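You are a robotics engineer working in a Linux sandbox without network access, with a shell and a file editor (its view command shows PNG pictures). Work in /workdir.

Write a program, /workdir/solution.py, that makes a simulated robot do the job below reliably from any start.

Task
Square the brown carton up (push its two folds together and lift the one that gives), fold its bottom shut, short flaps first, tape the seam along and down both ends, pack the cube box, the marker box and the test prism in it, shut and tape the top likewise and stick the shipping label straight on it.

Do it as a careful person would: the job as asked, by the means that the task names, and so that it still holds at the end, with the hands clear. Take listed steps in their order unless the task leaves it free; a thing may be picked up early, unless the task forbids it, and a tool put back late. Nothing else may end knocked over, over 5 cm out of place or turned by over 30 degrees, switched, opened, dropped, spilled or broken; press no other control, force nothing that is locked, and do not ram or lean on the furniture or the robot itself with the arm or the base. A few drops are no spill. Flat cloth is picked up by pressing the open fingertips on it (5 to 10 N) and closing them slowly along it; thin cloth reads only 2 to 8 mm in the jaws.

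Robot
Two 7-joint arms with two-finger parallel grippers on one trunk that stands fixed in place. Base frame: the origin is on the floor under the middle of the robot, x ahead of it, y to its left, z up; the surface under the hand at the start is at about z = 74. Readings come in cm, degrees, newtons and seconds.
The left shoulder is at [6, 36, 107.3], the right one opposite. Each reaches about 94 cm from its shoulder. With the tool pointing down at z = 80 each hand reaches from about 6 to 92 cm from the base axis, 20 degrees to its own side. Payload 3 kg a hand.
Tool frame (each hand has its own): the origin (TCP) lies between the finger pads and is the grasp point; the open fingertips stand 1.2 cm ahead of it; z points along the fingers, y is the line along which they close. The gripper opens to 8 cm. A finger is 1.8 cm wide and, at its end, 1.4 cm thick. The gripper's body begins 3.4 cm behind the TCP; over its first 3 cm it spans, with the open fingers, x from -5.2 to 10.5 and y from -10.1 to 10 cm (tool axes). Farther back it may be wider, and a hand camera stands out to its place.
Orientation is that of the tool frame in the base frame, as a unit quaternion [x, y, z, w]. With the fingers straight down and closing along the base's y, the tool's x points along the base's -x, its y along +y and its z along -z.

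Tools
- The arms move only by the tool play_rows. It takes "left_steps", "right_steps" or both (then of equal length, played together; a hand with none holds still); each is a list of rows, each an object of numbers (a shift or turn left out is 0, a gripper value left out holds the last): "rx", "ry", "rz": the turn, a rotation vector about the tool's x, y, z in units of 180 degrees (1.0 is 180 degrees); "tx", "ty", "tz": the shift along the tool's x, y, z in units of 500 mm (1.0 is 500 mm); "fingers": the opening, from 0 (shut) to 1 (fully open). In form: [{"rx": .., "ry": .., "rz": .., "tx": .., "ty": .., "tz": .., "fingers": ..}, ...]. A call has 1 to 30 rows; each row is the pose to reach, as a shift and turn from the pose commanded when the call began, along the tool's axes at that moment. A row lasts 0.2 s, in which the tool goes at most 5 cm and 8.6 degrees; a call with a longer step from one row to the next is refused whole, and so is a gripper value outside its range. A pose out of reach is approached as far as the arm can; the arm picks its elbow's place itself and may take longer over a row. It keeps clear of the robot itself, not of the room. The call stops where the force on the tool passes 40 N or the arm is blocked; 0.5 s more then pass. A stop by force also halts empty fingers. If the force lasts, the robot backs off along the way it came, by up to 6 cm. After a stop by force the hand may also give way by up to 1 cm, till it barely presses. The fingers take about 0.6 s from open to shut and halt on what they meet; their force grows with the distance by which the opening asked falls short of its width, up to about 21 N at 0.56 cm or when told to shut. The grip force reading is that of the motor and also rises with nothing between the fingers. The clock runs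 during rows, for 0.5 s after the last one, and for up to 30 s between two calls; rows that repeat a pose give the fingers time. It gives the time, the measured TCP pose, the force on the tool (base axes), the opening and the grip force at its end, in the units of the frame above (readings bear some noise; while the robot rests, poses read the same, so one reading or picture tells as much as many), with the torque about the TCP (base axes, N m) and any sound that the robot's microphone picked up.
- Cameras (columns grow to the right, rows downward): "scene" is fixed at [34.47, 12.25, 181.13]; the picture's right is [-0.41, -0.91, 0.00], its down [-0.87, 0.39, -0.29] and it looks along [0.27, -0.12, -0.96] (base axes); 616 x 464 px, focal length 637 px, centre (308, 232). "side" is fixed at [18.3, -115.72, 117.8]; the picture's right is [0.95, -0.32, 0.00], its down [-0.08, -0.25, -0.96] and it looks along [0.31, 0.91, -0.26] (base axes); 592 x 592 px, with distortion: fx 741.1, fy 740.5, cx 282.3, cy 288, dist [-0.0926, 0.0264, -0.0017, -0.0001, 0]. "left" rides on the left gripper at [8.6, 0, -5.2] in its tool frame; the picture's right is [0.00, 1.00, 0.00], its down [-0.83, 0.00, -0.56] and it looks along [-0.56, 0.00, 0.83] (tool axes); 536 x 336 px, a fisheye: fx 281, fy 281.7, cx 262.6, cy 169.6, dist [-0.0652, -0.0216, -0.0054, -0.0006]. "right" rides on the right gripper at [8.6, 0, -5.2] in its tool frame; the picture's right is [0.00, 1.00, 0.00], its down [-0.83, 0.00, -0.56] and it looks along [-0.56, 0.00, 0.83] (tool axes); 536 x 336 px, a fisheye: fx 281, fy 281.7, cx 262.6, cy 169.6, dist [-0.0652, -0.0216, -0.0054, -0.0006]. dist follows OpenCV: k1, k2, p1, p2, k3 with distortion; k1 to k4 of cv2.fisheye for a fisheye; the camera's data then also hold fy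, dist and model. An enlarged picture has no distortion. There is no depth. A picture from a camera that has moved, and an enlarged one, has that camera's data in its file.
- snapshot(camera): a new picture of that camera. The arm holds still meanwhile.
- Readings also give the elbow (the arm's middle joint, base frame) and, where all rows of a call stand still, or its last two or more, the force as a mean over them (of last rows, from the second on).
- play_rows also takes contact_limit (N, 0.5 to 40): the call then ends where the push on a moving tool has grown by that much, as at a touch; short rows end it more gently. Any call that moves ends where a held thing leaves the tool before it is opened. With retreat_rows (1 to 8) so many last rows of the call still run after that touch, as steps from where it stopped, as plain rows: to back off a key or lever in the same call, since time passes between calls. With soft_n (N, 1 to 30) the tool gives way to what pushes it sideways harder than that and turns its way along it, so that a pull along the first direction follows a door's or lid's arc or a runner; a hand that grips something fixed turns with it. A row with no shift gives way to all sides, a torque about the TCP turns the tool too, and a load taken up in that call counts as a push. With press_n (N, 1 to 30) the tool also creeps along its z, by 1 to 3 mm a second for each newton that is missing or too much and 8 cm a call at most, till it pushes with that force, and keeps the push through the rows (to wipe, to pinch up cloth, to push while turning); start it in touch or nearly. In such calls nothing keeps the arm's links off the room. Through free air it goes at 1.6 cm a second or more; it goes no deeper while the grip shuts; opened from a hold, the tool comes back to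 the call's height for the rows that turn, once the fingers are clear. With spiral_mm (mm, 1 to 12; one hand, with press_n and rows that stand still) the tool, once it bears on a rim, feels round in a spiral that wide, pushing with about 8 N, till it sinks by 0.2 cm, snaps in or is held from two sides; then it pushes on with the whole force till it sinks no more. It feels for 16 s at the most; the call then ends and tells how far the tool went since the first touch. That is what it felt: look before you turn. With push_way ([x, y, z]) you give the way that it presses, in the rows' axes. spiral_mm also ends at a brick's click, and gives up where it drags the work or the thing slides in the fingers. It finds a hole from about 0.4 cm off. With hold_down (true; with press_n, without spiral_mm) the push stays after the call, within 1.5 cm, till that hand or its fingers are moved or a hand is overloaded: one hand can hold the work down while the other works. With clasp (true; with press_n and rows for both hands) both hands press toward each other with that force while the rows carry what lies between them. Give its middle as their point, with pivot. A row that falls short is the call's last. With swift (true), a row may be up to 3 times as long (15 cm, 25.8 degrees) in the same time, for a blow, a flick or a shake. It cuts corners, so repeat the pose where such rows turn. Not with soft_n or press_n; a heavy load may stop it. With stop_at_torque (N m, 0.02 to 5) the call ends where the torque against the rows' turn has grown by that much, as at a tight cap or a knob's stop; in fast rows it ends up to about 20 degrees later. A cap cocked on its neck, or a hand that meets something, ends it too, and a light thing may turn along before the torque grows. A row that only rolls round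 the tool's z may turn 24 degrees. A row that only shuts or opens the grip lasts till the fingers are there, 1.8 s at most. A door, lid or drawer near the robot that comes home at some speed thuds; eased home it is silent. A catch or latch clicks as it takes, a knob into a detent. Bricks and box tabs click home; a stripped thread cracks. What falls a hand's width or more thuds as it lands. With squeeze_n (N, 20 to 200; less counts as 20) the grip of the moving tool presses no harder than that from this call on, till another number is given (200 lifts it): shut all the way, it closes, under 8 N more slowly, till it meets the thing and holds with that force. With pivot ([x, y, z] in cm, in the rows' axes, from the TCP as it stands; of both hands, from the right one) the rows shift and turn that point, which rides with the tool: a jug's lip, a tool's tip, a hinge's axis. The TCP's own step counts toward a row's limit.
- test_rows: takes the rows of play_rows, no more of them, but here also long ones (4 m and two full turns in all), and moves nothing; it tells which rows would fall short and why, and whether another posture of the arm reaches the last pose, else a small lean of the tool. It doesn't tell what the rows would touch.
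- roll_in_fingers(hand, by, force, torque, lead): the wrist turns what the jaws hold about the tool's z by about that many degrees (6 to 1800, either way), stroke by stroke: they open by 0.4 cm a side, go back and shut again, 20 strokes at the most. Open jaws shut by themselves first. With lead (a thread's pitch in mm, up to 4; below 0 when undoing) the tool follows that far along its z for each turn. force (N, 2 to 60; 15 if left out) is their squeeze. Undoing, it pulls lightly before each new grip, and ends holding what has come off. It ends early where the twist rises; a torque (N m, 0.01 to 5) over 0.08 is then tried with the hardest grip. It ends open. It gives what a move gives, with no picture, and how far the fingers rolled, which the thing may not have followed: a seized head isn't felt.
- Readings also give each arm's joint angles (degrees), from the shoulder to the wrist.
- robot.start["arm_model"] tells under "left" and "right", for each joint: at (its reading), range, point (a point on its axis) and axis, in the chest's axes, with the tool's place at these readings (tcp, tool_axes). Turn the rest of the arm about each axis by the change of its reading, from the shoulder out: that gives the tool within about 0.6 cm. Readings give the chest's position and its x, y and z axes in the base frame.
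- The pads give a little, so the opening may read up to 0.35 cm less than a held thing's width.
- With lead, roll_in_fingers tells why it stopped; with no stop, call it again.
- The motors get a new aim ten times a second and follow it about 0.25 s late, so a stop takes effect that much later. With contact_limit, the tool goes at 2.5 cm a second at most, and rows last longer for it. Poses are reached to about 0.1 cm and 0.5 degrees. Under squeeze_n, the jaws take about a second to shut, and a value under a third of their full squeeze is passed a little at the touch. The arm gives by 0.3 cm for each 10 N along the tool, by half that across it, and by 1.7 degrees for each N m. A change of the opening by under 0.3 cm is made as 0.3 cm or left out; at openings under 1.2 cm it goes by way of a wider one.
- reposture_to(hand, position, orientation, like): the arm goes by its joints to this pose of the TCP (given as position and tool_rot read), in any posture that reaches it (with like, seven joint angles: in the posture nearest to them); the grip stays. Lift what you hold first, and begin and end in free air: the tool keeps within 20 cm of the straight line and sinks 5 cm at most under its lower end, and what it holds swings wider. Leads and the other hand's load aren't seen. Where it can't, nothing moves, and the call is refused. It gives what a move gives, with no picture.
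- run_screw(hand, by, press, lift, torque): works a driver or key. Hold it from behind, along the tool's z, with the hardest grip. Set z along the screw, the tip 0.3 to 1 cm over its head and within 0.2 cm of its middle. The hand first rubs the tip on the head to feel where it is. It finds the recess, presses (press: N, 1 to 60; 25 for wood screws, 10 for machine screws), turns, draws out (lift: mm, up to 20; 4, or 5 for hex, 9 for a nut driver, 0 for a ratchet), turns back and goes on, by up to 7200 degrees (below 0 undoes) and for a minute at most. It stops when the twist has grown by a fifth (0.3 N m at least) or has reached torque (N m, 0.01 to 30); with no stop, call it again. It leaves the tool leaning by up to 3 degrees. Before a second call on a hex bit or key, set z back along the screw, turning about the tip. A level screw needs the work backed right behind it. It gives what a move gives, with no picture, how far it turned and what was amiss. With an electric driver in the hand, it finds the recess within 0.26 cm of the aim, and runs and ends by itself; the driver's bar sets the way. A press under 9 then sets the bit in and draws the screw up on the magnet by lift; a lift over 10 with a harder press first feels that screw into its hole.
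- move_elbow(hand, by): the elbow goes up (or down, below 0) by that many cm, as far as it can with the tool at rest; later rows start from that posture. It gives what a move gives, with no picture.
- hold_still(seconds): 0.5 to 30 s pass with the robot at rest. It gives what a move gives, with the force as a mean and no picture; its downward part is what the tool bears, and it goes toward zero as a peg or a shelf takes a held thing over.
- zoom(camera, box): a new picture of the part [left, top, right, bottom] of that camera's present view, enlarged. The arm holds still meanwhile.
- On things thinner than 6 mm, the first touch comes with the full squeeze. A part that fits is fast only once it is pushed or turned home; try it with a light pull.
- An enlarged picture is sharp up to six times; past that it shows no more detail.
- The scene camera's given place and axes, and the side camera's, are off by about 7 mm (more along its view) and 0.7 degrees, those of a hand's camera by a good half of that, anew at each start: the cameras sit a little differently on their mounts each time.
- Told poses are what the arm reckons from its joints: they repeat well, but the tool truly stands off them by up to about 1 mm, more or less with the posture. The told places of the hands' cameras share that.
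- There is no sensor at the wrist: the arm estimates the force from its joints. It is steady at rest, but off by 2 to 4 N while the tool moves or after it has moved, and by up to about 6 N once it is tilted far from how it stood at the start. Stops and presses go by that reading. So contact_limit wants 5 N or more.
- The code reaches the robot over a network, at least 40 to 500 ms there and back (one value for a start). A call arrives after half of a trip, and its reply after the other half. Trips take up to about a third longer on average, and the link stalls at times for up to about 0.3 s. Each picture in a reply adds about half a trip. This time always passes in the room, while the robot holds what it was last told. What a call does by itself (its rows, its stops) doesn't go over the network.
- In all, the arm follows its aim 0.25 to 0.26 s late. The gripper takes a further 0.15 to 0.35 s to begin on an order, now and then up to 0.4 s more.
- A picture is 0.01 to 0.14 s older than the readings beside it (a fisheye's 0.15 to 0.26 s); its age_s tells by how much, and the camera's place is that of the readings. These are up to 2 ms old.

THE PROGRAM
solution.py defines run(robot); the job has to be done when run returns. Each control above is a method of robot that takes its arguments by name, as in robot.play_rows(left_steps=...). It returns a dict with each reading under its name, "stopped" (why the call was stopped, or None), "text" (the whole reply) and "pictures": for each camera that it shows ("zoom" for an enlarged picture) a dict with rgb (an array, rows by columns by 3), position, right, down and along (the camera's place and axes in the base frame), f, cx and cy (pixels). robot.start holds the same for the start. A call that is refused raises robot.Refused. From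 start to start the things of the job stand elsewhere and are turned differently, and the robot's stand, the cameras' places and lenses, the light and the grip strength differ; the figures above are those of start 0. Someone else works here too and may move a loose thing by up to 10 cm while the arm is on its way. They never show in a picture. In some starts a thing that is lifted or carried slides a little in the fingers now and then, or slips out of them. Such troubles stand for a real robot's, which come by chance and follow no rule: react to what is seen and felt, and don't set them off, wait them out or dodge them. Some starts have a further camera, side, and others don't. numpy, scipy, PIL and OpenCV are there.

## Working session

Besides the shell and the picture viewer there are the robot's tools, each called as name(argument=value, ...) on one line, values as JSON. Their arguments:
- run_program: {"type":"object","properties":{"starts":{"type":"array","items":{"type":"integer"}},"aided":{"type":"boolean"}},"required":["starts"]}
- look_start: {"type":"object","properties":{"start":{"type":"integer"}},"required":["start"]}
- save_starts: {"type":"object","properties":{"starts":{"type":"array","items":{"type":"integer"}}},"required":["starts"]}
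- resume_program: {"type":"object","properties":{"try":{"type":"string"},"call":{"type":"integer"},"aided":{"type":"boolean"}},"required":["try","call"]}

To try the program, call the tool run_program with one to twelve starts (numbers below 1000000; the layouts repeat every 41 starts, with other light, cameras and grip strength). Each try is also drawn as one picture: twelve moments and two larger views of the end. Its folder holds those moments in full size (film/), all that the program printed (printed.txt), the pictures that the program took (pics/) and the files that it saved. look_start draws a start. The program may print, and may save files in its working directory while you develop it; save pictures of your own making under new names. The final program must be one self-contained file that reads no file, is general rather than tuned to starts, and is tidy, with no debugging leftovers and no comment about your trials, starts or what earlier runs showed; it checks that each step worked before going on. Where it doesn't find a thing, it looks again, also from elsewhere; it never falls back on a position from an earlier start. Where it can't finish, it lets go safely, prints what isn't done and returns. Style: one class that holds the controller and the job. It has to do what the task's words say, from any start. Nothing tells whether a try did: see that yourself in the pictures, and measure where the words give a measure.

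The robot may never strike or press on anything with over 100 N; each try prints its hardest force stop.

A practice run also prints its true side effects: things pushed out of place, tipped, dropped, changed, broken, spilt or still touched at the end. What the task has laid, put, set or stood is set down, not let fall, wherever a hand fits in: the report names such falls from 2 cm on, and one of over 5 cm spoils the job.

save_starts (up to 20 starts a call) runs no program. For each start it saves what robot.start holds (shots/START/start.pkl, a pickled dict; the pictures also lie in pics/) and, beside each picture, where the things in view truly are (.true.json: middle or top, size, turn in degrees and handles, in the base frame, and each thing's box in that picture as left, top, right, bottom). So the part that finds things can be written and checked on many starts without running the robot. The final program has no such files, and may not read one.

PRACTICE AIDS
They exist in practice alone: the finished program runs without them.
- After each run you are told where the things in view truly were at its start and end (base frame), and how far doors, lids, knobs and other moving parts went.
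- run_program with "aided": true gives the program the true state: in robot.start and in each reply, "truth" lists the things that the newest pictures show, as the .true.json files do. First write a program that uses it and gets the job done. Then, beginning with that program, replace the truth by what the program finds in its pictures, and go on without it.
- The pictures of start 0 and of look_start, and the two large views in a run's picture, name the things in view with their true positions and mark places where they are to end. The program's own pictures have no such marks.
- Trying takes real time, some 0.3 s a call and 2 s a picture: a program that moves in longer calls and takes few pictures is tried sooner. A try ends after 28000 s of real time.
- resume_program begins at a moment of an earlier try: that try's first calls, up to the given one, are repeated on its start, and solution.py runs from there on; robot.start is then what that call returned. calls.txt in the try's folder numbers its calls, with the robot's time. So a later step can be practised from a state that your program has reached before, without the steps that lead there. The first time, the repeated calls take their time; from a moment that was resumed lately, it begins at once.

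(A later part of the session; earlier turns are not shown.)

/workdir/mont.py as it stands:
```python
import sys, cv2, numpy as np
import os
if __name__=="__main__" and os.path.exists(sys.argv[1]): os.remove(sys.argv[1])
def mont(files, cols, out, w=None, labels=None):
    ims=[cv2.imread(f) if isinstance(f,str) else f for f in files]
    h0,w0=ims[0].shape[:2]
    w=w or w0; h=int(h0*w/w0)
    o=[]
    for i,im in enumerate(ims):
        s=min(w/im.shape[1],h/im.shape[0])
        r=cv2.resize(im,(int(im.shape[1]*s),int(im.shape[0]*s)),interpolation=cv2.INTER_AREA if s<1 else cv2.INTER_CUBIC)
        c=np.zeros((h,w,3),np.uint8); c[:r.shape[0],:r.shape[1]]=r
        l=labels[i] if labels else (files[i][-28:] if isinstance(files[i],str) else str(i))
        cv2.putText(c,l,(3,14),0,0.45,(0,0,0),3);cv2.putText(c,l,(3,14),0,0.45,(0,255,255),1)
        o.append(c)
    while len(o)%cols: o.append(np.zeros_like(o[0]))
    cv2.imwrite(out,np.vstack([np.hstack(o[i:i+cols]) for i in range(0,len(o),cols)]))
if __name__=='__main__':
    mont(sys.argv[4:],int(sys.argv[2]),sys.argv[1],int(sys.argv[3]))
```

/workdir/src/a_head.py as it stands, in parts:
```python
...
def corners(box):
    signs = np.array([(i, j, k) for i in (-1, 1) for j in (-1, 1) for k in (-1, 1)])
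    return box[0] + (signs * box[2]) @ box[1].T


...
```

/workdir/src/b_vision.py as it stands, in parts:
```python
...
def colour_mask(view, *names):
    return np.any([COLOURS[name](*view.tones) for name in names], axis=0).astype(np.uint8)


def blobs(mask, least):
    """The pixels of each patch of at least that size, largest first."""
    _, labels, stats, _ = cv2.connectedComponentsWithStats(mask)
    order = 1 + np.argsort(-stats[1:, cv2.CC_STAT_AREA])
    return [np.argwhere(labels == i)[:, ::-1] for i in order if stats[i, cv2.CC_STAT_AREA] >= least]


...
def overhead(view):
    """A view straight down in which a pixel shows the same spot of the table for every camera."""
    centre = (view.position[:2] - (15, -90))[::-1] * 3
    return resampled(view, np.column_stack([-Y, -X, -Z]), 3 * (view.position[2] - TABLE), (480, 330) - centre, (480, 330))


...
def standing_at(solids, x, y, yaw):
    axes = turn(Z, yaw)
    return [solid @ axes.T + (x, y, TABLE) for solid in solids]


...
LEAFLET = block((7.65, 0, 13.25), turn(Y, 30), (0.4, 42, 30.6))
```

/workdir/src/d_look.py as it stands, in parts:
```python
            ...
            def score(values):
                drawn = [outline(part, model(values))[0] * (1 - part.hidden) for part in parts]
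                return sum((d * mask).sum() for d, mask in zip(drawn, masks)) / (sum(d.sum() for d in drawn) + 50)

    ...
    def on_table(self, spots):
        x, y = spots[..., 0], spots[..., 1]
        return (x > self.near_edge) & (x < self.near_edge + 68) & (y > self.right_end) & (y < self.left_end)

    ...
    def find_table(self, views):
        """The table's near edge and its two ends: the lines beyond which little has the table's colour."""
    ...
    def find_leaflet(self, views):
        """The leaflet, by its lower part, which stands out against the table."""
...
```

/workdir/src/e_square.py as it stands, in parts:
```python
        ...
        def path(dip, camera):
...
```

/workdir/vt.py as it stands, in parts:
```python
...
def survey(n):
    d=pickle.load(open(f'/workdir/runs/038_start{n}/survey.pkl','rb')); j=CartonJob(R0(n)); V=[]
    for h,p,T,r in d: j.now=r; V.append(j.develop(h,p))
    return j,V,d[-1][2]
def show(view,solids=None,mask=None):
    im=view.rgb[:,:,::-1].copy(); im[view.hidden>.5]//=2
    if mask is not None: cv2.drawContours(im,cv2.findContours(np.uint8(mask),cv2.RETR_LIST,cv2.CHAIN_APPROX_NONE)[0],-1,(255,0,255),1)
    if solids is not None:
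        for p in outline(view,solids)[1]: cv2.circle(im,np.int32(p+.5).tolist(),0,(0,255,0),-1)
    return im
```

```bash
cd /workdir && cat src/d_look.py
```

```text
    # ------------------------------------------------------------ seeing

    @staticmethod
    def view_of(picture):
        dist = vec(*picture["dist"]) if picture.get("model") == "fisheye" else None
        return SimpleNamespace(position=vec(*picture["position"]), rgb=np.ascontiguousarray(picture["rgb"]), dist=dist,
                               axes=np.column_stack([unit(picture[key]) for key in ("right", "down", "along")]),
                               focal=vec(picture["f"], picture.get("fy", picture["f"])),
                               centre=vec(picture["cx"], picture["cy"]))

    def camera_of(self, hand, picture):
        """A hand's camera in its tool frame, with the table's colour and the error of its mount, both still unknown."""
        view, (position, axes) = self.view_of(picture), self.pose(hand)
        view.position, view.axes = axes.T @ (view.position - position), axes.T @ view.axes
        view.table, view.error = None, np.zeros(6)
        return view

    @staticmethod
    def corrected(view, error):
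        """The view of a camera that sits off its told place by a shift (cm) and a turn (degrees) in the tool frame."""
        twist = Rotation.from_rotvec(np.radians(view.tool @ error[3:])).as_matrix()
        return SimpleNamespace(**{**vars(view), "position": view.position + view.tool @ error[:3], "axes": twist @ view.axes})

    def picture(self, hand, point=None, radius=None):
        """A view from a hand's camera: all of it, or the ball of that radius round the point, enlarged."""
        camera, (position, axes) = self.camera[hand], self.pose(hand)
        box = None
        if point is not None:
            local = axes.T @ (point - position)
            size = vec(*camera.rgb.shape[1::-1])
            half = size / size[1] * camera.focal[0] * np.arctan(radius / np.linalg.norm(local - camera.position))
            middle = np.clip(project(camera, local), half, size - half)
            box = [int(v) for v in (*(middle - half), *(middle + half))] if half[1] < 0.35 * size[1] else None
        if box:
            picture = self.call("zoom", camera=hand, box=box)["pictures"]["zoom"]
        else:
            picture = self.call("snapshot", camera=hand)["pictures"][hand]
        return self.develop(hand, picture)

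    def develop(self, hand, picture):
        """Add the tones to a picture, and the part of it that the robot hides."""
        camera, view = self.camera[hand], self.view_of(picture)
        position, view.tool = self.pose(hand)
        view.hand = hand
        view = self.corrected(view, camera.error)
        hidden = np.zeros(view.rgb.shape[:2], np.uint8)
        if view.dist is not None:
            hidden[:] = 1
            cv2.circle(hidden, np.int32(view.centre).tolist(), int(0.9 * view.focal[0]), 0, -1)
        inner = self.opening(hand) / 2 - 0.2
        for side in (1, -1):
            for low, high in (((-1.2, inner, -1.5), (1.2, inner + 2.2, 1.5)), ((-1.6, inner + 0.6, -3.6), (1.6, inner + 3.6, -0.5)),
                              ((-3, 0, -6), (3, 10.3, -3.2))):
                pixels = project(view, position + cuboid(low, high) * (1, side, 1) @ view.tool.T)
                cv2.fillConvexPoly(hidden, cv2.convexHull(np.int32(np.clip(pixels, -5000, 5000))), 1)
        second = self.arm[other(hand)]
        for ball, radius in zip(arm_balls(second, self.joints(other(hand))), second.radius):
            if unit(ball - view.position) @ view.axes[:, 2] > 0.3:
                rim = disc(0, 0, radius + 1, 0) @ frame(ball - view.position, x=view.axes[:, 0]).T + ball
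                cv2.fillConvexPoly(hidden, np.int32(np.clip(project(view, rim), -5000, 5000)), 1)
        view.hidden = hidden.astype(np.float32)
        if camera.table is None:
            camera.table = self.table_colour(view)
        view.tones = tones(view.rgb, camera.table)
        return view

    @staticmethod
    def table_colour(view):
        """The commonest bright colour on the middle of the table."""
        spots = np.array([[(x, y, TABLE) for x in np.arange(55, 72, 0.5)] for y in np.arange(-60, 42, 0.5)])
        pixels = project(view, spots)
        colours = sample(cv2.blur(view.rgb, (3, 3)), pixels)[sample(view.hidden, pixels, 1.0) < 0.5].astype(float) + 1
        colours = colours[colours[:, 1] > np.median(colours[:, 1])]
        warmth = np.log(colours[:, 0] / colours[:, 2])
        counts, edges = np.histogram(warmth, np.arange(-0.5, 1, 0.02))
        return np.median(colours[np.abs(warmth - edges[counts.argmax()] - 0.01) < 0.04], axis=0)

    @staticmethod
    def filled_mask(view, *colours):
        """A colour mask with print and other holes filled."""
        mask = cv2.morphologyEx(colour_mask(view, *colours), cv2.MORPH_OPEN, np.ones((3, 3), np.uint8))
        contours = cv2.findContours(mask, cv2.RETR_EXTERNAL, cv2.CHAIN_APPROX_SIMPLE)[0]
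        return cv2.drawContours(mask, contours, -1, 1, -1)

    def search(self, views, name, shape, colours, area, yaws, near=None):
        """Find a rigid thing on the table by its colours; gives its place, or None."""
        points = np.vstack(shape)
        middle = (points.min(0) + points.max(0)) / 2
        radius = np.linalg.norm(points - middle, axis=1).max()
        seeds = []
        for view in views:
            top = self.without_others(overhead(view), name)
            mask = self.filled_mask(top, *colours) * (top.hidden < 0.5)
            for blob in blobs(cv2.morphologyEx(mask, cv2.MORPH_CLOSE, np.ones((7, 7), np.uint8)), 9 * area * 0.35)[:6]:
                spot = on_level(top, blob.mean(0), TABLE + middle[2])
                if len(blob) < 9 * area * 5 and self.on_table(spot) and (near is None or np.linalg.norm((spot - near)[:2]) < 20):
                    seeds += [spot] * all(np.linalg.norm(spot - seed) > 0.4 * radius for seed in seeds)
        best, best_score = None, 0.0
        for seed in seeds:
            parts = [self.without_others(close_up(view, seed, radius * 1.3 + 3, 150), name) for view in views]
            parts = sorted(parts, key=lambda part: part.hidden.mean() + np.linalg.norm(part.position - seed) / 100)[:3]
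            masks = [self.filled_mask(part, *colours) for part in parts]

            def model(values, _=None):
                return standing_at(shape, *values)

            def score(values):
                drawn = [outline(part, model(values))[0] * (1 - part.hidden) for part in parts]
                return sum((d * mask).sum() for d, mask in zip(drawn, masks)) / (sum(d.sum() for d in drawn) + 50)

            starts = sorted(([*(seed - turn(Z, yaw) @ middle)[:2], yaw] for yaw in yaws), key=score)
            for start in starts[-2:]:
                values, agree = fit(parts, masks, model, start, (10, 10, 40), np.minimum(radius / 3, (6, 6, 3, 3, 2, 1.2, 0.7, 0.7)))
                if agree * score(values) > best_score:
                    best, best_score = values, agree * score(values)
        return place(*best, score=best_score) if best_score > 0.25 else None

    def on_table(self, spots):
        x, y = spots[..., 0], spots[..., 1]
        return (x > self.near_edge) & (x < self.near_edge + 68) & (y > self.right_end) & (y < self.left_end)

    def without_others(self, view, name):
        """The view with the fixtures hidden that could be taken for the named thing."""
        alike = {"cube box": ("leaflet", "feeder"), "label": ("leaflet",), "carton": ("tape gun",), "test prism": ("tape gun",)}
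        hulls = [cv2.convexHull(np.float32(project(view, corners(box))))[:, 0]
                 for thing in alike.get(name, ()) for box in self.things.get(thing, ())]
        return SimpleNamespace(**{**vars(view), "hidden": np.maximum(view.hidden, draw(view, hulls))})

    def find_table(self, views):
        """The table's near edge and its two ends: the lines beyond which little has the table's colour."""
        tops = [overhead(view) for view in views]
        seen = sum(1 - top.hidden for top in tops)
        off = sum((cv2.blur(top.tones[1] - top.tones[0], (3, 3)) > 0.028) * (1 - top.hidden) for top in tops)
        xs = on_level(tops[0], [(0, row) for row in range(len(seen))], TABLE)[:, 0]
        ys = on_level(tops[0], [(column, 0) for column in range(seen.shape[1])], TABLE)[:, 1]

        def first_off(part, axis, candidates, values):
            share = ((off * part).sum(axis) + 1) / ((seen * part).sum(axis) + 1)
            return values[candidates & (share > 0.6)]

        self.near_edge = first_off(np.abs(ys + 10) < 50, 1, xs < 60, xs).max(initial=18)
        strip = (np.abs(xs - self.near_edge - 24) < 22)[:, None]
        self.left_end = first_off(strip, 0, ys > 40, ys).min(initial=60)
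        self.right_end = first_off(strip, 0, ys < -60, ys).max(initial=-85)

    def find_leaflet(self, views):
        """The leaflet, by its lower part, which stands out against the table."""
        tops = [overhead(view) for view in views]
        masks, feet = [], []
        for top in tops:
            spots = on_level(top, np.stack(np.meshgrid(*map(np.arange, top.hidden.shape[::-1])), -1), TABLE)
            top.hidden = np.maximum(top.hidden, np.float32(~self.on_table(spots)))
            pale = cv2.morphologyEx(colour_mask(top, "pale") * (top.hidden < 0.5), cv2.MORPH_OPEN, np.ones((3, 3), np.uint8))
            masks.append(np.zeros_like(pale))
            for blob in blobs(pale, 2000)[:1]:
                cv2.fillConvexPoly(masks[-1], cv2.convexHull(np.int32(blob)), 1)
                feet.append(spots[blob[:, 1], blob[:, 0]])
        if not feet:
            return None
        feet = np.vstack(feet)
        front = np.percentile(feet[:, 0], 2)
        start = (front, np.median(feet[feet[:, 0] < front + 8, 1]), 0)
        values, _ = fit(tops, masks, lambda values, _: standing_at([corners(LEAFLET)], *values), start, (10, 10, 20),
                        (8, 8, 5, 5, 3, 3, 1.5, 1.5, 0.9, 0.9))
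        return place(*values)

    def find_label(self, views):
        """The label on its feeder; its x points to the free end."""
        feeder = self.search(views, "label", [cuboid((-6, -5.9, 0), (6, 5.9, FEEDER_HEIGHT))], ("dark", "white"), 150,
                             range(0, 90, 15))
        label = feeder and self.search(views, "label", LABEL_SHAPE, ("white",), 90, range(0, 180, 15), feeder.at)
        if label and (label.at - feeder.at) @ label.u < 0:
            label = place(*label.at[:2], label.yaw + 180)
        return label

    def find_item(self, views, name):
        length, width, _, colours, shape = ITEMS[name]
        return self.search(views, name, shape, colours, length * width, range(0, 180, 15))

    def find_gun(self, views):
        near = None
        for view in views:
            top = overhead(view)
            red = cv2.morphologyEx(colour_mask(top, "red") * (top.hidden < 0.5), cv2.MORPH_CLOSE, np.ones((3, 3), np.uint8))
            parts = blobs(red, 120)[:2]
            if len(parts) == 2:
                handle, hub = sorted(parts, key=lambda part: np.divide(*np.linalg.eigvalsh(np.cov(part.T))))
                handle, hub = on_level(top, handle.mean(0), TABLE + GUN_LEVEL), on_level(top, hub.mean(0), TABLE + 2 * GUN_LEVEL)
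                parts = [close_up(each, (handle + hub) / 2, 16) for each in views]
                values, agree = fit(parts, [colour_mask(part, "red") for part in parts],
                                    lambda values, _: standing_at(GUN_RED, *values),
                                    (*handle[:2], heading(hub - handle) - 12), (5, 5, 20), (2, 2, 1.2, 1.2, 0.7, 0.7, 0.5))
                if agree > (near.score if near else 0.4):
                    near = place(*values, score=agree)
        return near

    def find_flat_carton(self, views):
        """The flat carton, about the middle of its lower long wall; its x points to the fold that lifts."""
        flat = self.search(views, "carton", lying_shape(2), ("brown",), 1000, range(-180, 0, 10))
        if flat is None:
            return None
        dark = []
        for along in (5, 11):
            slit = flat.at + Z + np.array([[flat.u * (along + d) + flat.v * v for d in np.linspace(-1, 1, 11)]
                                           for v in (-11, -9, -7, 7, 9, 11)])
            dark.append(sum(np.ptp(sample(view.tones[2], project(view, slit)), axis=1).sum()
                            * (sample(view.hidden, project(view, slit), 1.0).max() < 0.5) for view in views))
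        return flat if dark[0] > dark[1] else place(*(flat.at + 16 * flat.u)[:2], flat.yaw + 180)

    def note_leaflet(self, leaflet):
        self.leaflet = leaflet
        self.things["leaflet"] = [block(leaflet.at + leaflet.axes @ (LEAFLET[0] + 3 * LEAFLET[1][:, 0]), leaflet.axes @ LEAFLET[1],
                                        (6, 42, 30.6))]

    def note_label(self, label):
        self.label = label
        self.things["feeder"] = [block(label.at - 2.6 * label.u + 3.75 * Z, label.axes, (12.4, 12.4, 7.5)),
                                 block(label.at + FEEDER_HEIGHT * Z, label.axes, (LABEL_LENGTH + 1, LABEL_WIDTH + 1, 0.6))]

    def note_item(self, name, item):
        self.items[name] = item
        self.things[name] = [block(item.at + Z * ITEMS[name][2] / 2, item.axes, ITEMS[name][:3])]

    def note_gun(self, gun):
        self.gun = gun
        self.things["tape gun"] = gun_boxes(gun)

    def note_carton(self, carton, solids):
        self.carton = carton
        points = np.vstack(solids)
        low, high = points.min(0), points.max(0)
        self.things["carton"] = [block(carton.at + carton.axes @ (low + high) / 2, carton.axes, high - low)]

    def lookout_views(self, target, radius=None, hands=HANDS):
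        self.travel(**{hand: self.lookout_posture(hand, self.station.at) for hand in hands})
        self.wait(0.5)
        return [self.picture(hand, *((target, radius) if radius else ())) for hand in hands]

    def calibrate(self, views, flat):
        """Find how each camera sits off its told place, from views of the flat carton at several turns of the hand."""
        parts = [self.without_others(close_up(view, flat.at + 8 * flat.u, 28, 360), "carton") for view in views]

        def model(values, view):
            true = self.corrected(view, values[4:10] if view.hand == "left" else values[10:])
            return [(solid - true.position) @ true.axes @ view.axes.T + view.position
                    for solid in standing_at(lying_shape(values[3]), *values[:3])]

        spread = [3, 3, 5, 1] + [0.5, 0.5, 0.5, 0.5, 0.5, 0.5] * 2
        values, agree = fit(parts, [colour_mask(part, "brown") for part in parts], model,
                            [*flat.at[:2], flat.yaw, 2] + [0] * 12, spread, (1.5, 1.5, 0.9, 0.9, 0.6, 0.6, 0.5))
        if agree < 0.7:
            return False
        self.camera["left"].error, self.camera["right"].error = values[4:10], values[10:]
        return True

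    def fit_carton(self, views, shape, extra, spread, guess):
        """Fit a shape with further values to the carton; it is sought afresh if it is not near the guess."""
        middle = np.vstack(shape(extra)).mean(0)
        seeds = [(*guess.at[:2], guess.yaw)]
        for wide in (False, True):
            if wide:
                for view in views:
                    top = self.without_others(overhead(view), "carton")
                    for blob in blobs(colour_mask(top, "brown") * (top.hidden < 0.5), 2500)[:1]:
                        spot = on_level(top, blob.mean(0), TABLE + middle[2])
                        seeds += [(*(spot - turn(Z, guess.yaw + by) @ middle)[:2], guess.yaw + by) for by in (-50, -25, 0, 25, 50)]
            fits = []
            for seed in seeds:
                centre = vec(*seed[:2], TABLE) + turn(Z, seed[2]) @ middle
                parts = [self.without_others(close_up(view, centre, 26, 180 if wide else 400), "carton") for view in views]
                fits.append(fit(parts, [colour_mask(part, "brown") for part in parts],
                                lambda values, _: standing_at(shape(values[3:]), *values[:3]), [*seed, *extra], [8, 8, 25, *spread]))
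            values, agree = max(fits, key=lambda found: found[1])
            if agree > 0.75:
                return place(*values[:3], opening=values[3], flaps=values[4:], score=agree)
        return None

    def look_at_carton(self, shape, extra, spread, guess=None):
        """Find the carton from both lookouts and note it."""
        guess = guess or self.carton
        middle = guess.at + guess.axes @ np.vstack(shape(extra)).mean(0)
        for radius in (21, None):
            carton = self.fit_carton(self.lookout_views(middle, radius), shape, extra, spread, guess)
            if carton:
                self.note_carton(carton, shape([carton.opening, *carton.flaps]))
                return carton
        raise RuntimeError("the carton is not as it should be")

    def look_at_lying(self, opening, far=OPEN, guess=None):
        return self.look_at_carton(lambda values: lying_shape(values[0], far), [opening], [30], guess)

    def look_at_upright(self, lower, upper, guess=None):
        return self.look_at_carton(lambda values: upright_shape(values[0], lower, values[1:]), [90, *upper], [8] + [10] * 4, guess)

    def survey(self):
        """Find the table and all that lies on it."""
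        down, views = frame(-Z, x=-X), []
        for x, left_y, right_y, lean in ((39, 20, -30, 10), (53, 26, -20, 0)):
            axes = frame(leaning(X, lean), x=-X)
            self.move(rest=4, left=[(vec(x, left_y, 116), axes)], right=[(vec(x, right_y, 116), axes)])
            views += [self.picture(hand) for hand in HANDS]
        self.find_table(views)
        self.station = place(max(55, self.near_edge + 15), -10, -50)
        leaflet = self.find_leaflet(views)
        if leaflet:
            self.note_leaflet(leaflet)
        views += self.lookout_views(self.station.at)
        gun = self.find_gun(views)
        if gun:
            self.note_gun(gun)
        flat = self.find_flat_carton(views)
        if flat and self.calibrate(views, flat):
            views = [self.corrected(view, self.camera[view.hand].error) for view in views]
        gun, flat, label = self.find_gun(views), self.find_flat_carton(views), self.find_label(views)
        if not (gun and flat and label):
            raise RuntimeError("the carton, the tape gun or the label is not to be seen")
        self.note_gun(gun)
        self.note_carton(flat, lying_shape(2))
        self.note_label(label)
        for name in ITEMS:
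            item = self.find_item(views, name)
            if item:
                self.note_item(name, item)
```

```bash
cd /workdir && cat src/e_square.py src/f_fold.py src/g_tape.py src/y_run.py; cat vt.py /tmp/t.py
```

```text
    # ------------------------------------------------------------ making room

    def footprint_gap(self, spot, low, high, boxes):
        """Least gap between a rectangle about a place on the table and the boxes."""
        grid = np.stack(np.meshgrid(np.linspace(low[0], high[0], 14), np.linspace(low[1], high[1], 10), [1.0]), -1)
        points = spot.at + grid.reshape(-1, 3) @ spot.axes.T
        return min(distance_to(points, box).min() for box in boxes)

    def choose_station(self):
        """Where the carton is folded, taped and packed: within easy reach, and clear of all else."""
        def cost(spot):
            crowd = 2.5 - self.footprint_gap(spot, (-11.5, -13.5), (11.5, 13.5), self.boxes("carton", "tape gun"))
            home = 3 - self.footprint_gap(spot, (-11.5, -8.5), (11.5, 8.5), self.things["tape gun"])
            behind = 23 - (self.leaflet.at - spot.at) @ self.leaflet.u if self.leaflet else 0
            return (max(crowd, 0) ** 2 + max(home, 0) ** 2 + max(behind, 0) ** 2 / 4
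                    + (spot.at[0] - 54) ** 2 / 40 + (spot.at[1] + 10) ** 2 / 60)

        self.station = min((place(x, y, -50) for x in self.near_edge + np.arange(15.5, 32, 1.5) for y in range(-22, -5, 2)), key=cost)

    def squaring_cost(self, flat, boxes):
        """How much the things about it are in the way of squaring the carton up at that place."""
        hands = [self.backstop(flat, 3), self.backstop(flat, 25), shifted(self.cradle(flat, 2), 2.7 * flat.u), self.cradle(flat, 25)]
        outline = flat.at + vec(-11, -13, 0) @ flat.axes.T, flat.at + vec(27, -13, 0) @ flat.axes.T
        overhang = self.near_edge - 3 - min(corner[0] for corner in outline)
        return (max(1.2 - hand_gap(hands, boxes), 0) ** 2 + max(0.5 - self.footprint_gap(flat, (-11, -13.2), (27, 13.2), boxes), 0) ** 2
                + max(overhang, 0) ** 2 / 10 + max(abs(flat.yaw + 82) - 24, 0) / 5)

    def best_flat_place(self, boxes):
        """The place for the flat carton that costs least, with the way to it, and that cost."""
        now = self.carton
        middle = now.at + 8 * now.u

        def between(goal, share):
            yaw = now.yaw + (goal.yaw - now.yaw) * share
            return place(*(middle + (goal.at + 8 * goal.u - middle) * share - 8 * turn(Z, yaw)[:, 0])[:2], yaw)

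        def cost(goal):
            return (self.squaring_cost(goal, boxes) + 0.15 + np.linalg.norm(goal.at + 8 * goal.u - middle) / 60
                    + abs(goal.yaw - now.yaw) / 200)

        goals = [place(x, y, yaw) for x in self.near_edge + np.arange(12, 32, 3) for y in range(-22, 1, 3) for yaw in range(-100, -55, 10)]
        ranked = sorted(((cost(goal), i) for i, goal in enumerate(goals)))[:25]
        options = [(self.squaring_cost(now, boxes), [])]
        for value, i in ranked:
            way = [between(goals[i], share) for share in np.linspace(0, 1, 7)[1:]]
            swept = min(self.footprint_gap(spot, (-11, -13.2), (27, 13.2), boxes) for spot in way)
            options.append((value + max(-swept, 0) ** 2, way))
        return min(options, key=lambda option: option[0])

    def make_room(self):
        """Slide the tape gun aside and the flat carton to a free place, as far as the work needs it."""
        self.choose_station()
        self.gun_home = self.gun
        parked = place(np.clip(self.gun.at[0], self.near_edge + 8, 62), self.right_end + 9, 0)
        cost, way = self.best_flat_place(self.boxes("carton"))
        crowded = self.footprint_gap(self.station, (-21, -14), (21, 14), self.things["tape gun"]) < 1
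        parked_cost, parked_way = self.best_flat_place(self.boxes("carton", "tape gun") + gun_boxes(parked))
        if crowded or parked_cost + 0.3 < cost:
            self.slide_gun(parked)
            way = parked_way
        for _ in range(3):
            if not way:
                return
            self.drag_flat(way)
            self.look_at_lying(2, guess=way[-1])
            way = self.best_flat_place(self.boxes("carton"))[1]
            if self.squaring_cost(self.carton, self.boxes("carton")) < 0.8:
                return

    def drag_flat(self, way):
        """Press both hands on the flat carton and take it along the way."""
        def hands(flat, height, cameras):
            return {hand: (flat.at + flat.u * along + Z * (height + TIP), frame(-Z, x=flat.axes @ camera), 4)
                    for hand, along, camera in zip(HANDS, (-5, 21), cameras)}

        def paths(cameras):
            steps = [hands(self.carton, 12, cameras), *(hands(flat, 0.3, cameras) for flat in [self.carton, *way])]
            return {hand: [step[hand] for step in steps] for hand in HANDS}

        styles = sorted([(-Y, -Y), (-X, -Y), (-Y, X), (-X, X)],
                        key=lambda cameras: -min(1.0, hand_gap(sum(paths(cameras).values(), []), self.boxes("carton"))))
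        cameras = styles[0]
        self.prepare(paths(cameras))
        self.move(**{hand: [pose] for hand, pose in hands(self.carton, 2, cameras).items()})
        self.move(step=0.5, **{hand: path[1:2] for hand, path in paths(cameras).items()})
        self.move(step=1.2, swing=4, **{hand: path[2:] for hand, path in paths(cameras).items()})
        self.withdraw(left=10 * Z, right=10 * Z)
        self.note_carton(way[-1], lying_shape(2))

    # ------------------------------------------------------------ squaring up

    @staticmethod
    def backstop(flat, lean):
        """The left fingertips on the table against the fold that stays down."""
        axes = frame(leaning(-flat.u, lean), x=-flat.u)
        return flat.at - flat.u * LENGTH / 2 + Z * (0.25 + 1.8 * sin(lean)) + axes @ (0.9, 0, -TIP), axes, 5

    @staticmethod
    def cradle(flat, opening):
        """The outer right finger at the fold that lifts; from half way up, the inner one bears on the top wall."""
        axes = frame(leaning(flat.u, np.interp(opening, (45, 75), (22, 6.2))), y=-flat.u)
        push = np.interp(opening, (14, 45, 80, 95), (1.5, 0.15, 0.15, 0))
        press = np.interp(opening, (62, 78, 86, 105), (0, 0.6, 0.6, 0.15))
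        tip = flat.at + flat.u * (LENGTH / 2 + WIDTH * cos(opening) - push) + Z * (0.1 + WIDTH * sin(opening) - press)
        return tip + axes @ (0, 2, -TIP), axes, 4

    def square_up(self):
        """Open the carton, and take it past square for long enough that it stays square."""
        for _ in range(4):
            flat = self.carton
            start = getattr(flat, "opening", 2)
            if start > 84:
                return
            self.open_walls(flat, 2 if start < 5 else start)
            self.note_carton(flat, lying_shape(90) + lying_shape(60))
            self.look_at_lying(88)
        if self.carton.opening < 78:
            raise RuntimeError("the carton does not stay square")

    def open_walls(self, flat, start):
        first = np.linspace(start, max(start, 78), 26)
        second = np.linspace(first[-1], 133, 20)
        beside = shifted(self.cradle(flat, start), flat.u * np.interp(start, (14, 45), (2.7, 1.4)) + Z * 0.6 * (start > 62))
        right = [shifted(beside, 12 * Z), shifted(beside, 2 * Z), beside] + [self.cradle(flat, a) for a in (start, *first)]
        past = [self.cradle(flat, a) for a in second]
        if start < 72:
            stop = [self.backstop(flat, np.interp(a, (14, 50), (3, 25))) for a in (start, *first)]
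            outside = shifted(stop[0], -0.6 * flat.u)
            left = [shifted(outside, 12 * Z - 3 * flat.u), shifted(outside, 2 * Z), outside] + stop
            away = [shifted(stop[-1], 2 * Z - flat.u), (stop[-1][0] + 16 * Z - 9 * flat.u, stop[0][1]),
                    (stop[-1][0] + 22 * Z - 13 * flat.u, stop[0][1])]
            self.prepare({"left": left + away, "right": right + right[-1:] * 3 + past})
            self.move(left=left[:2], right=right[:2])
            self.move(step=0.6, left=left[2:3], right=right[2:3])
            self.move(step=0.4, left=left[3:4], right=right[3:4])
            self.move(step=1, left=left[4:], right=right[4:])
            self.move(step=2.5, left=away)
        else:
            self.prepare({"right": right + past})
            self.move(right=right[:2])
            self.move(step=0.5, right=right[2:])
        self.move(step=1, right=past)
        self.wait(30)
        self.move(step=1, right=[shifted(self.cradle(flat, a), Z * np.interp(a, (92, 110), (0.55, 0))) for a in np.linspace(133, 88, 14)])
        self.withdraw(right=7 * Z + flat.u)

    # ------------------------------------------------------------ standing it up and turning it over

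    def stand_up(self, far):
        """Pinch the upper flap at the near end of the lying carton, and stand the carton on its far end."""
        lying, goal = self.carton, self.station
        half = WIDTH / 2 + CARD
        middle = lying.at + Z * half + lying.u * WIDTH / 2 * cos(lying.opening)
        pinch = vec(WIDTH / 2 * cos(lying.opening), -11.3, half - CARD / 2)
        hull = cuboid((-11.4, -WALL / 2 - FLAP, -half), (11.4, hinge_height(far) - WALL / 2, half))

        def path(dip, camera):
            def pose(share, lift):
                axes = turn(Z, lying.yaw + (goal.yaw - lying.yaw) * share) @ turn(X, -90 * min(1, share * 1.2))
                at = middle + (goal.at - middle) * share
                at[2] = TABLE - (hull @ axes.T)[:, 2].min() + lift
                return at + axes @ pinch, axes @ turn(X, -dip * max(0, 1 - share * 3)) @ frame(Y, x=camera)

            grasp = pose(0, 0)
            before = shifted(grasp, -6 * grasp[1][:, 2])
            return [shifted(before, 5 * Z - 2 * lying.v), before, grasp,
                    *(pose(share, 1.5 * min(1, share * 4)) for share in np.linspace(0, 1, 13)[1:]), pose(1, 0)]

        paths = [path(dip, camera) for dip in (10, 25) for camera in (X, -X)]
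        poses = paths[self.prepare(*({"right": poses} for poses in paths))]
        self.move(step=2, right=[(*pose, 4.5) for pose in poses[:3]])
        self.grip(right=0)
        if self.opening("right") < 0.05:
            self.move(step=2, right=[(*pose, 4.5) for pose in poses[2::-1]])
            return False
        self.move(step=1.5, swing=4, right=poses[3:-1])
        self.move(step=0.4, right=poses[-1:])
        self.grip(right=3)
        self.withdraw(right=8 * Z)
        self.note_carton(goal, upright_shape(90, far, OPEN))
        return True

    def stand_on_top_flaps(self):
        self.stand_up(OPEN)
        self.lower = OPEN
        self.look_at_upright(OPEN, OPEN)

    # ------------------------------------------------------------ folding flaps

    def hinge(self):
        """The middle between the folds of the upper long flaps."""
        return self.carton.at + Z * hinge_height(self.lower)

    def splay(self):
        """Bend both long flaps outward, so that the hands can get at the short ones and into the carton."""
        carton, hinge = self.carton, self.hinge()

        def path(side):
            axes = frame(-Z, x=side)

            def pose(angle, reach=6.5, inset=0.0):
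                return hinge + side * (WIDTH / 2 + reach * sin(angle) - inset) + Z * reach * cos(angle) - axes @ (0.9, 0, TIP), axes, 0

            return [shifted(pose(0, inset=0.7), 7 * Z), pose(0, inset=0.7), *(pose(a) for a in np.linspace(0, 90, 13)),
                    *(pose(a, 6.5 + (90 - a) / 25) for a in np.linspace(80, 20, 6)), shifted(pose(20), 8 * Z)]

        left, right = path(carton.v), path(-carton.v)
        self.prepare({"left": left, "right": right})
        self.move(step=1.5, left=left[:2], right=right[:2])
        self.move(step=1, left=left[2:15], right=right[2:15])
        self.move(step=1.5, left=left[15:], right=right[15:])
        self.note_carton(carton, upright_shape(90, self.lower, (-50, 0, -50, 0)))
        self.look_at_upright(self.lower, (-47, 0, -47, 0))

    def fold_short_flap(self, end):
        """Take the flap at that end (1 or -1) down by its edge, and on until it will stay level."""
        carton = self.carton
        inward, axes = -end * carton.u, frame(-Z, x=-carton.v)
        hinge = self.hinge() - CARD * Z - inward * LENGTH / 2 + carton.v * 2

        def pose(angle):
            way, face = inward * sin(angle) + Z * cos(angle), Z * sin(angle) - inward * cos(angle)
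            if angle <= 90:
                tip = way * SHORT_FLAP - inward * 0.6 - Z * np.interp(angle, (25, 60), (0.35, 0.15))
            else:
                tip = way * np.interp(angle, (90, 110), (5.65, 4.5)) + inward * 1.4 - Z * 0.15
            return hinge + tip + face * CARD + Z * TIP, axes, 0

        down = [pose(a) for a in (*np.linspace(0, 90, 16), *np.linspace(95, 150, 12))]
        back = [pose(a) for a in np.linspace(145, 95, 6)] + [shifted(pose(95), 3 * Z), shifted(pose(95), 14 * Z)]
        above = [shifted(down[0], 7 * Z), shifted(down[0], 1.5 * Z)]
        self.prepare({"right": above + down + back})
        self.move(step=2, right=above)
        self.move(step=0.4, right=down[:1])
        self.move(step=0.9, right=down[1:])
        self.wait(8)
        self.move(step=1.5, right=back)

    def fold_short_flaps(self):
        self.fold_short_flap(1)
        self.look_at_upright(self.lower, (-45, 88, -45, 0))
        self.fold_short_flap(-1)
        self.look_at_upright(self.lower, (-45, 88, -45, 88))

    def fold_long_flaps(self):
        """Sweep both long flaps in at once, each hand at a flap's edge."""
        carton, hinge = self.carton, self.hinge()

        def path(side, most, splayed):
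            def pose(angle, off=0.0):
                axes = frame(leaning(side, np.interp(angle, (5, 45), (0, most))), x=side)
                way, face = Z * cos(angle) - side * sin(angle), side * cos(angle) + Z * sin(angle)
                root = hinge + side * (WIDTH / 2 + off) + face * CARD - way * np.interp(angle, (-47, -20), (0, 0.15))
                if angle <= 0:
                    return root + way * FLAP - Z * 1.5 - axes @ (-0.9, 0, TIP), axes, 0
                return root + way * 6.5 - axes @ (-0.9, 0, TIP), axes, 0

            angles = np.linspace(splayed, 0, 10).tolist() + list(range(5, 76, 5))
            return [shifted(pose(splayed, 1.5), 8 * Z), pose(splayed, 1.5), *map(pose, angles),
                    *map(pose, (60, 45, 30)), shifted(pose(30), 8 * Z + 5 * side)]

        choices = [{"left": path(carton.v, left, carton.flaps[2]), "right": path(-carton.v, right, carton.flaps[0])}
                   for left, right in ((15, 45), (30, 35))]
        paths = choices[self.prepare(*choices)]
        self.move(step=2, **{hand: path[:2] for hand, path in paths.items()})
        self.move(step=1, **{hand: path[2:-4] for hand, path in paths.items()})
        self.wait(10)
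        self.move(step=1.5, **{hand: path[-4:] for hand, path in paths.items()})
        self.look_at_upright(self.lower, (42, 88, 42, 88))

    # ------------------------------------------------------------ the tape gun

    @staticmethod
    def at_gun(gun):
        """The tool's pose when it holds the gun that lies at that place."""
        return gun.at + GUN_LEVEL * Z + gun.axes @ GUN_GRIP[0], gun.axes @ GUN_GRIP[1]

    def look_at_gun(self):
        """Find the lying gun from above it."""
        above = self.at_gun(self.gun)
        self.prepare({"right": [shifted(above, 22 * Z), shifted(above, 10 * Z), above]})
        self.wait(0.5)
        gun = self.find_gun([self.picture("right")]) or self.find_gun(self.lookout_views(self.gun.at))
        if gun is None:
            raise RuntimeError("the tape gun is not to be seen")
        self.note_gun(gun)
        return gun

    def grasp_gun(self, then):
        """Take the lying gun by its handle, in a posture from which the poses that `then` gives can be followed."""
        for _ in range(3):
            gun = self.look_at_gun()
            grasp = self.at_gun(gun)
            self.prepare({"right": [shifted(grasp, 12 * Z), grasp, *then(gun)]})
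            if not self.try_move(step=2, right=[(*shifted(grasp, 12 * Z), 5.5), (*grasp, 5.5)]):
                self.grip(right=0)
                if abs(self.opening("right") - 2.15) < 0.4:
                    return gun
            self.grip(right=5.5)
            self.withdraw(right=10 * Z)
        raise RuntimeError("the tape gun could not be taken")

    def slide_gun(self, goal):
        self.grasp_gun(lambda _: [self.at_gun(goal)])
        self.move(step=2, swing=4, right=[self.at_gun(goal)])
        self.grip(right=5.5)
        self.withdraw(right=12 * Z)
        self.note_gun(goal)

    # ------------------------------------------------------------ the job

    def steps(self):
        return [("survey", self.survey), ("room", self.make_room), ("square", self.square_up), ("stand", self.stand_on_top_flaps),
                ("splay", self.splay), ("short", self.fold_short_flaps), ("long", self.fold_long_flaps)]

    def run(self):
        for name, step in self.steps():
            step()


def run(robot):
    CartonJob(robot).run()
"""offline harness for survey pictures"""
import pickle,glob,time,numpy as np,cv2
from mont import mont
np.set_printoptions(precision=2,suppress=True,linewidth=170)
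src=''.join(open(f).read() for f in sorted(glob.glob('/workdir/src/*.py')))
exec(compile(src,'job','exec'),globals())
class R0:
    def __init__(s,n): s.start=pickle.load(open(f'/workdir/shots/{n%41 if n%41<40 else 0}/start.pkl','rb'))
def survey(n):
    d=pickle.load(open(f'/workdir/runs/038_start{n}/survey.pkl','rb')); j=CartonJob(R0(n)); V=[]
    for h,p,T,r in d: j.now=r; V.append(j.develop(h,p))
    return j,V,d[-1][2]
def show(view,solids=None,mask=None):
    im=view.rgb[:,:,::-1].copy(); im[view.hidden>.5]//=2
    if mask is not None: cv2.drawContours(im,cv2.findContours(np.uint8(mask),cv2.RETR_LIST,cv2.CHAIN_APPROX_NONE)[0],-1,(255,0,255),1)
    if solids is not None:
        for p in outline(view,solids)[1]: cv2.circle(im,np.int32(p+.5).tolist(),0,(0,255,0),-1)
    return im
import sys; sys.path.insert(0,'/workdir')
from vt import *
ims=[]
def err(f,t,dy=0,per=180,key='centre'):
    if f is None: return 'NONE'
    if t is None: return '(%.1f %.1f %.0f)'%(*f.at[:2],f.yaw)
    c=np.ravel(t[key]); return '%.1f %.1f %.1f/%.2f'%(*(f.at[:2]-c[:2]),wrap(f.yaw-t['yaw']-dy,per),getattr(f,'score',0))
for n in (1,7,11,23,26,30,34,39):
    j,V,T=survey(n); t0=time.time(); j.find_table(V); o='%d tab %.1f %.1f %.1f'%(n,j.near_edge,j.left_end,j.right_end)
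    L=j.find_leaflet(V); j.note_leaflet(L); o+=' leaf %.1f %.1f %.0f'%(*(L.at+7.65*L.u)[:2],L.yaw)
    g=j.find_gun(V); j.note_gun(g); o+=' gun '+err(g,T.get('red tape gun'),0,360,'handles')
    l=j.find_label(V); o+=' lab '+err(l,T['shipping label'],-90,360)
    if l: j.note_label(l)
    for k in ITEMS:
        f=j.find_item(V,k); o+=' %s '%k[:4]+err(f,T[k],90*(k=='test prism'))
        if f: j.note_item(k,f)
    c=j.find_flat_carton(V); o+=' C '+err(c,T.get('brown carton'),0,360); print(o,'t%.1f'%(time.time()-t0))
    S=[corners(b) for b in j.boxes()]+(standing_at(lying_shape(2),*c.at[:2],c.yaw) if c else [])
    ims.append(show(overhead(V[1]),S))
mont(ims,4,'v/a.png',480)
```

```bash
cd /workdir && python /tmp/t.py && cat > /tmp/t2.py <<'E'
import sys; sys.path.insert(0,'/workdir')
from vt import *
ims=[]
for n in (7,26,30):
    j,V,T=survey(n); j.find_table(V); L=j.find_leaflet(V)
    for v in V[:4]:
        top=overhead(v)
        pale=cv2.morphologyEx(colour_mask(top, "pale") * (top.hidden < 0.5), cv2.MORPH_OPEN, np.ones((3, 3), np.uint8))
        ims.append(show(top,standing_at([corners(LEAFLET)],*L.at[:2],L.yaw),pale))
mont(ims,4,'v/b.png',440)
E
python /tmp/t2.py
```

```text
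1 tab 52.0 47.0 -74.3 leaf 98.8 -8.1 2 gun 0.1 0.9 1.6/0.64 lab 0.1 0.1 -0.9/0.76 mark 0.1 0.1 -0.4/0.80 test 0.2 0.2 -0.1/0.88 cube 60.8 -88.9 -77.8/0.68 C -0.0 0.1 -0.2/0.81 t1.3
7 tab 48.0 48.0 -77.7 leaf 106.5 -19.4 19 gun (64.2 -53.7 3) lab -0.3 0.3 -0.1/0.71 mark -0.1 0.1 1.4/0.63 test -0.3 0.4 -1.4/0.68 cube -0.0 0.2 0.8/0.51 C 0.7 0.0 -0.3/0.62 t1.5
11 tab 38.7 47.3 -75.7 leaf 85.0 -11.3 -8 gun (52.3 -50.1 -1) lab 0.6 0.5 -0.1/0.00 mark 0.6 0.6 1.0/0.65 test 0.6 0.6 -1.3/0.78 cube 0.6 0.2 -2.7/0.49 C 0.3 0.2 -0.1/0.87 t1.1
23 tab 38.7 46.0 -76.3 leaf 96.2 -16.7 3 gun (59.2 -45.2 -13) lab -0.4 -0.5 -0.9/0.94 mark -0.0 -0.5 -0.3/0.81 test -0.0 -0.7 0.4/0.73 cube 0.1 -0.6 0.1/0.59 C -0.1 -0.4 0.2/0.00 t1.2
26 tab 37.7 51.7 -70.7 leaf 98.7 -12.2 20 gun (60.3 -39.8 15) lab 0.2 -0.3 0.3/0.85 mark 0.3 -0.3 -1.7/0.69 test 0.3 -0.3 -0.6/0.80 cube 44.0 -41.2 11.8/0.48 C -0.1 0.0 -0.9/0.87 t1.3
30 tab 42.7 46.3 -76.3 leaf 98.0 -18.8 5 gun -0.5 -0.5 1.2/0.62 lab -0.9 -0.2 0.9/0.76 mark -0.4 -0.2 -1.4/0.77 test -0.6 -0.3 -0.8/0.77 cube -0.4 -0.4 -0.3/0.59 C (71.9 -9.3 -142) t1.2
34 tab 24.7 47.0 -76.7 leaf 81.7 -17.0 -0 gun (44.2 -48.3 6) lab 0.2 0.1 -0.0/0.72 mark 0.4 -0.6 -0.6/0.67 test -0.1 0.1 2.3/0.47 cube 0.3 -0.0 -0.5/0.64 C 0.2 -0.3 0.3/0.74 t1.1
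39 tab 33.7 46.7 -76.3 leaf 85.7 -24.2 -11 gun 0.3 -0.1 0.8/0.66 lab -0.6 0.2 -0.1/0.00 mark -0.7 -0.2 1.5/0.78 test -0.3 0.3 -2.9/0.66 cube -0.3 0.1 -0.3/0.61 C -0.5 -0.0 -0.2/0.78 t1.2
```

View /workdir/v/b.png

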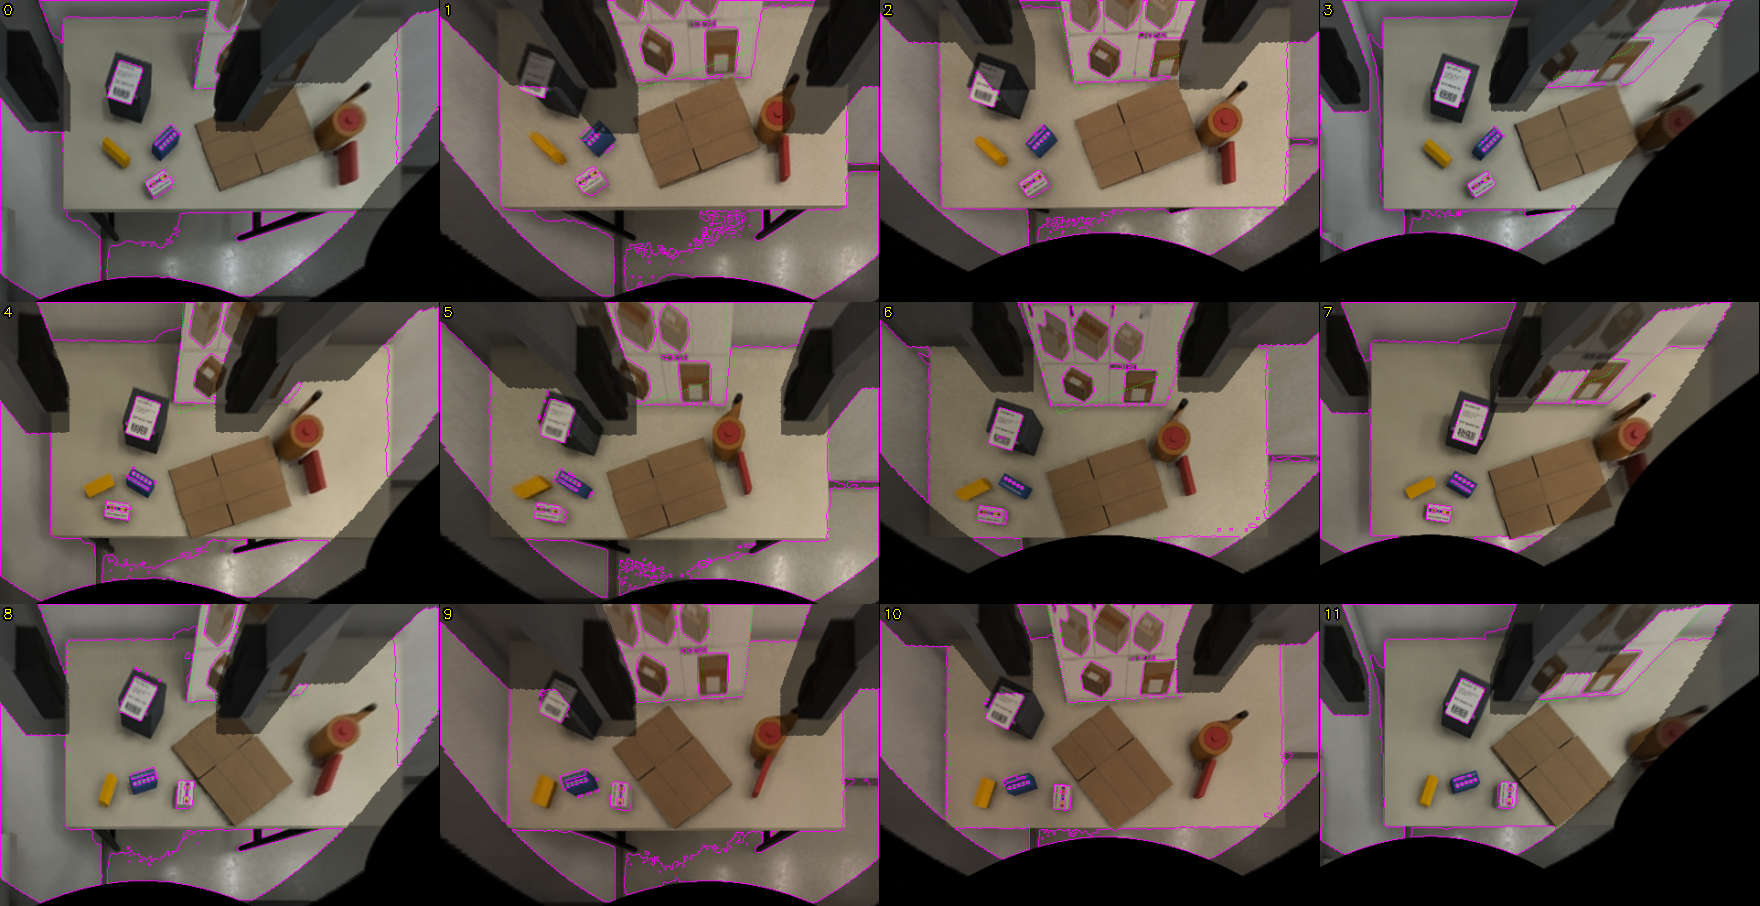

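```bash
cd /workdir && python - <<'E'
p='src/d_look.py'; s=open(p).read()
a=s.index('            top.hidden = np.maximum(top.hidden, np.float32(~self.on_table(spots)))')
b=s.index('        if not feet:')
s=s[:a]+'''            pale = colour_mask(top, "pale") * self.on_table(spots) * (top.hidden < 0.5)
            masks.append(cv2.morphologyEx(pale, cv2.MORPH_OPEN, np.ones((3, 3), np.uint8)))
            feet += [spots[blob[:, 1], blob[:, 0]] for blob in blobs(masks[-1], 2500)[:1]]
            covered = cv2.dilate(colour_mask(top, "brown", "dark", "red"), np.ones((5, 5), np.uint8))
            top.hidden = np.maximum(top.hidden, np.float32(covered | ~self.on_table(spots)))
'''+s[b:]
s=s.replace('''                if agree * score(values) > best_score:
''','''                if agree * score(values) > best_score and self.on_table(values):
''')
s=s.replace('''        return (x > self.near_edge) & (x < self.near_edge + 68) & (y > self.right_end) & (y < self.left_end)''','''        return (x > self.near_edge) & (x < self.near_edge + 66) & (y > self.right_end + 1) & (y < self.left_end - 1)''')
open(p,'w').write(s)
E
python /tmp/t.py
```

```text
1 tab 52.0 47.0 -74.3 leaf 98.8 -8.3 -2 gun 0.1 0.9 1.6/0.64 lab 0.1 0.1 -0.9/0.76 mark 0.1 0.1 -0.4/0.80 test 0.2 0.2 -0.1/0.88 cube 0.3 -0.1 -1.0/0.53 C -0.0 0.1 -0.2/0.81 t1.3
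7 tab 48.0 48.0 -77.7 leaf 102.7 -21.8 -2 gun (64.2 -53.7 3) lab -0.3 0.3 -0.1/0.71 mark -0.1 0.1 1.4/0.63 test -0.3 0.4 -1.4/0.68 cube -0.0 0.2 0.8/0.51 C 0.7 0.0 -0.3/0.62 t1.3
11 tab 38.7 47.3 -75.7 leaf 85.2 -11.3 -8 gun (52.3 -50.1 -1) lab 0.6 0.5 -0.1/0.00 mark 0.6 0.6 1.0/0.65 test 0.6 0.6 -1.3/0.78 cube 0.6 0.2 -2.7/0.49 C 0.3 0.2 -0.1/0.87 t1.1
23 tab 38.7 46.0 -76.3 leaf 95.9 -16.7 1 gun (59.2 -45.2 -13) lab -0.4 -0.5 -0.9/0.94 mark -0.0 -0.5 -0.3/0.81 test -0.0 -0.7 0.4/0.73 cube 0.1 -0.6 0.1/0.59 C -0.1 -0.4 0.2/0.00 t1.1
26 tab 37.7 51.7 -70.7 leaf 95.5 -13.4 1 gun (60.3 -39.8 15) lab 0.2 -0.3 0.3/0.85 mark 0.3 -0.3 -1.7/0.69 test 0.3 -0.3 -0.6/0.80 cube 0.4 -0.2 -0.6/0.44 C -0.1 0.0 -0.9/0.87 t1.1
30 tab 42.7 46.3 -76.3 leaf 98.3 -18.5 4 gun -0.5 -0.5 1.2/0.62 lab -0.9 -0.2 0.9/0.76 mark -0.4 -0.2 -1.4/0.77 test -0.6 -0.3 -0.8/0.77 cube -0.4 -0.4 -0.3/0.59 C (71.9 -9.3 -142) t1.1
34 tab 24.7 47.0 -76.7 leaf 81.8 -16.9 -0 gun (44.2 -48.3 6) lab 0.2 0.1 -0.0/0.72 mark 0.4 -0.6 -0.6/0.67 test -0.1 0.1 2.3/0.47 cube 0.3 -0.0 -0.5/0.64 C 0.2 -0.3 0.3/0.74 t1.0
39 tab 33.7 46.7 -76.3 leaf 86.0 -24.0 -11 gun 0.3 -0.1 0.8/0.66 lab -0.6 0.2 -0.1/0.00 mark -0.7 -0.2 1.5/0.78 test -0.3 0.3 -2.9/0.66 cube -0.3 0.1 -0.3/0.61 C -0.5 -0.0 -0.2/0.78 t1.3
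```

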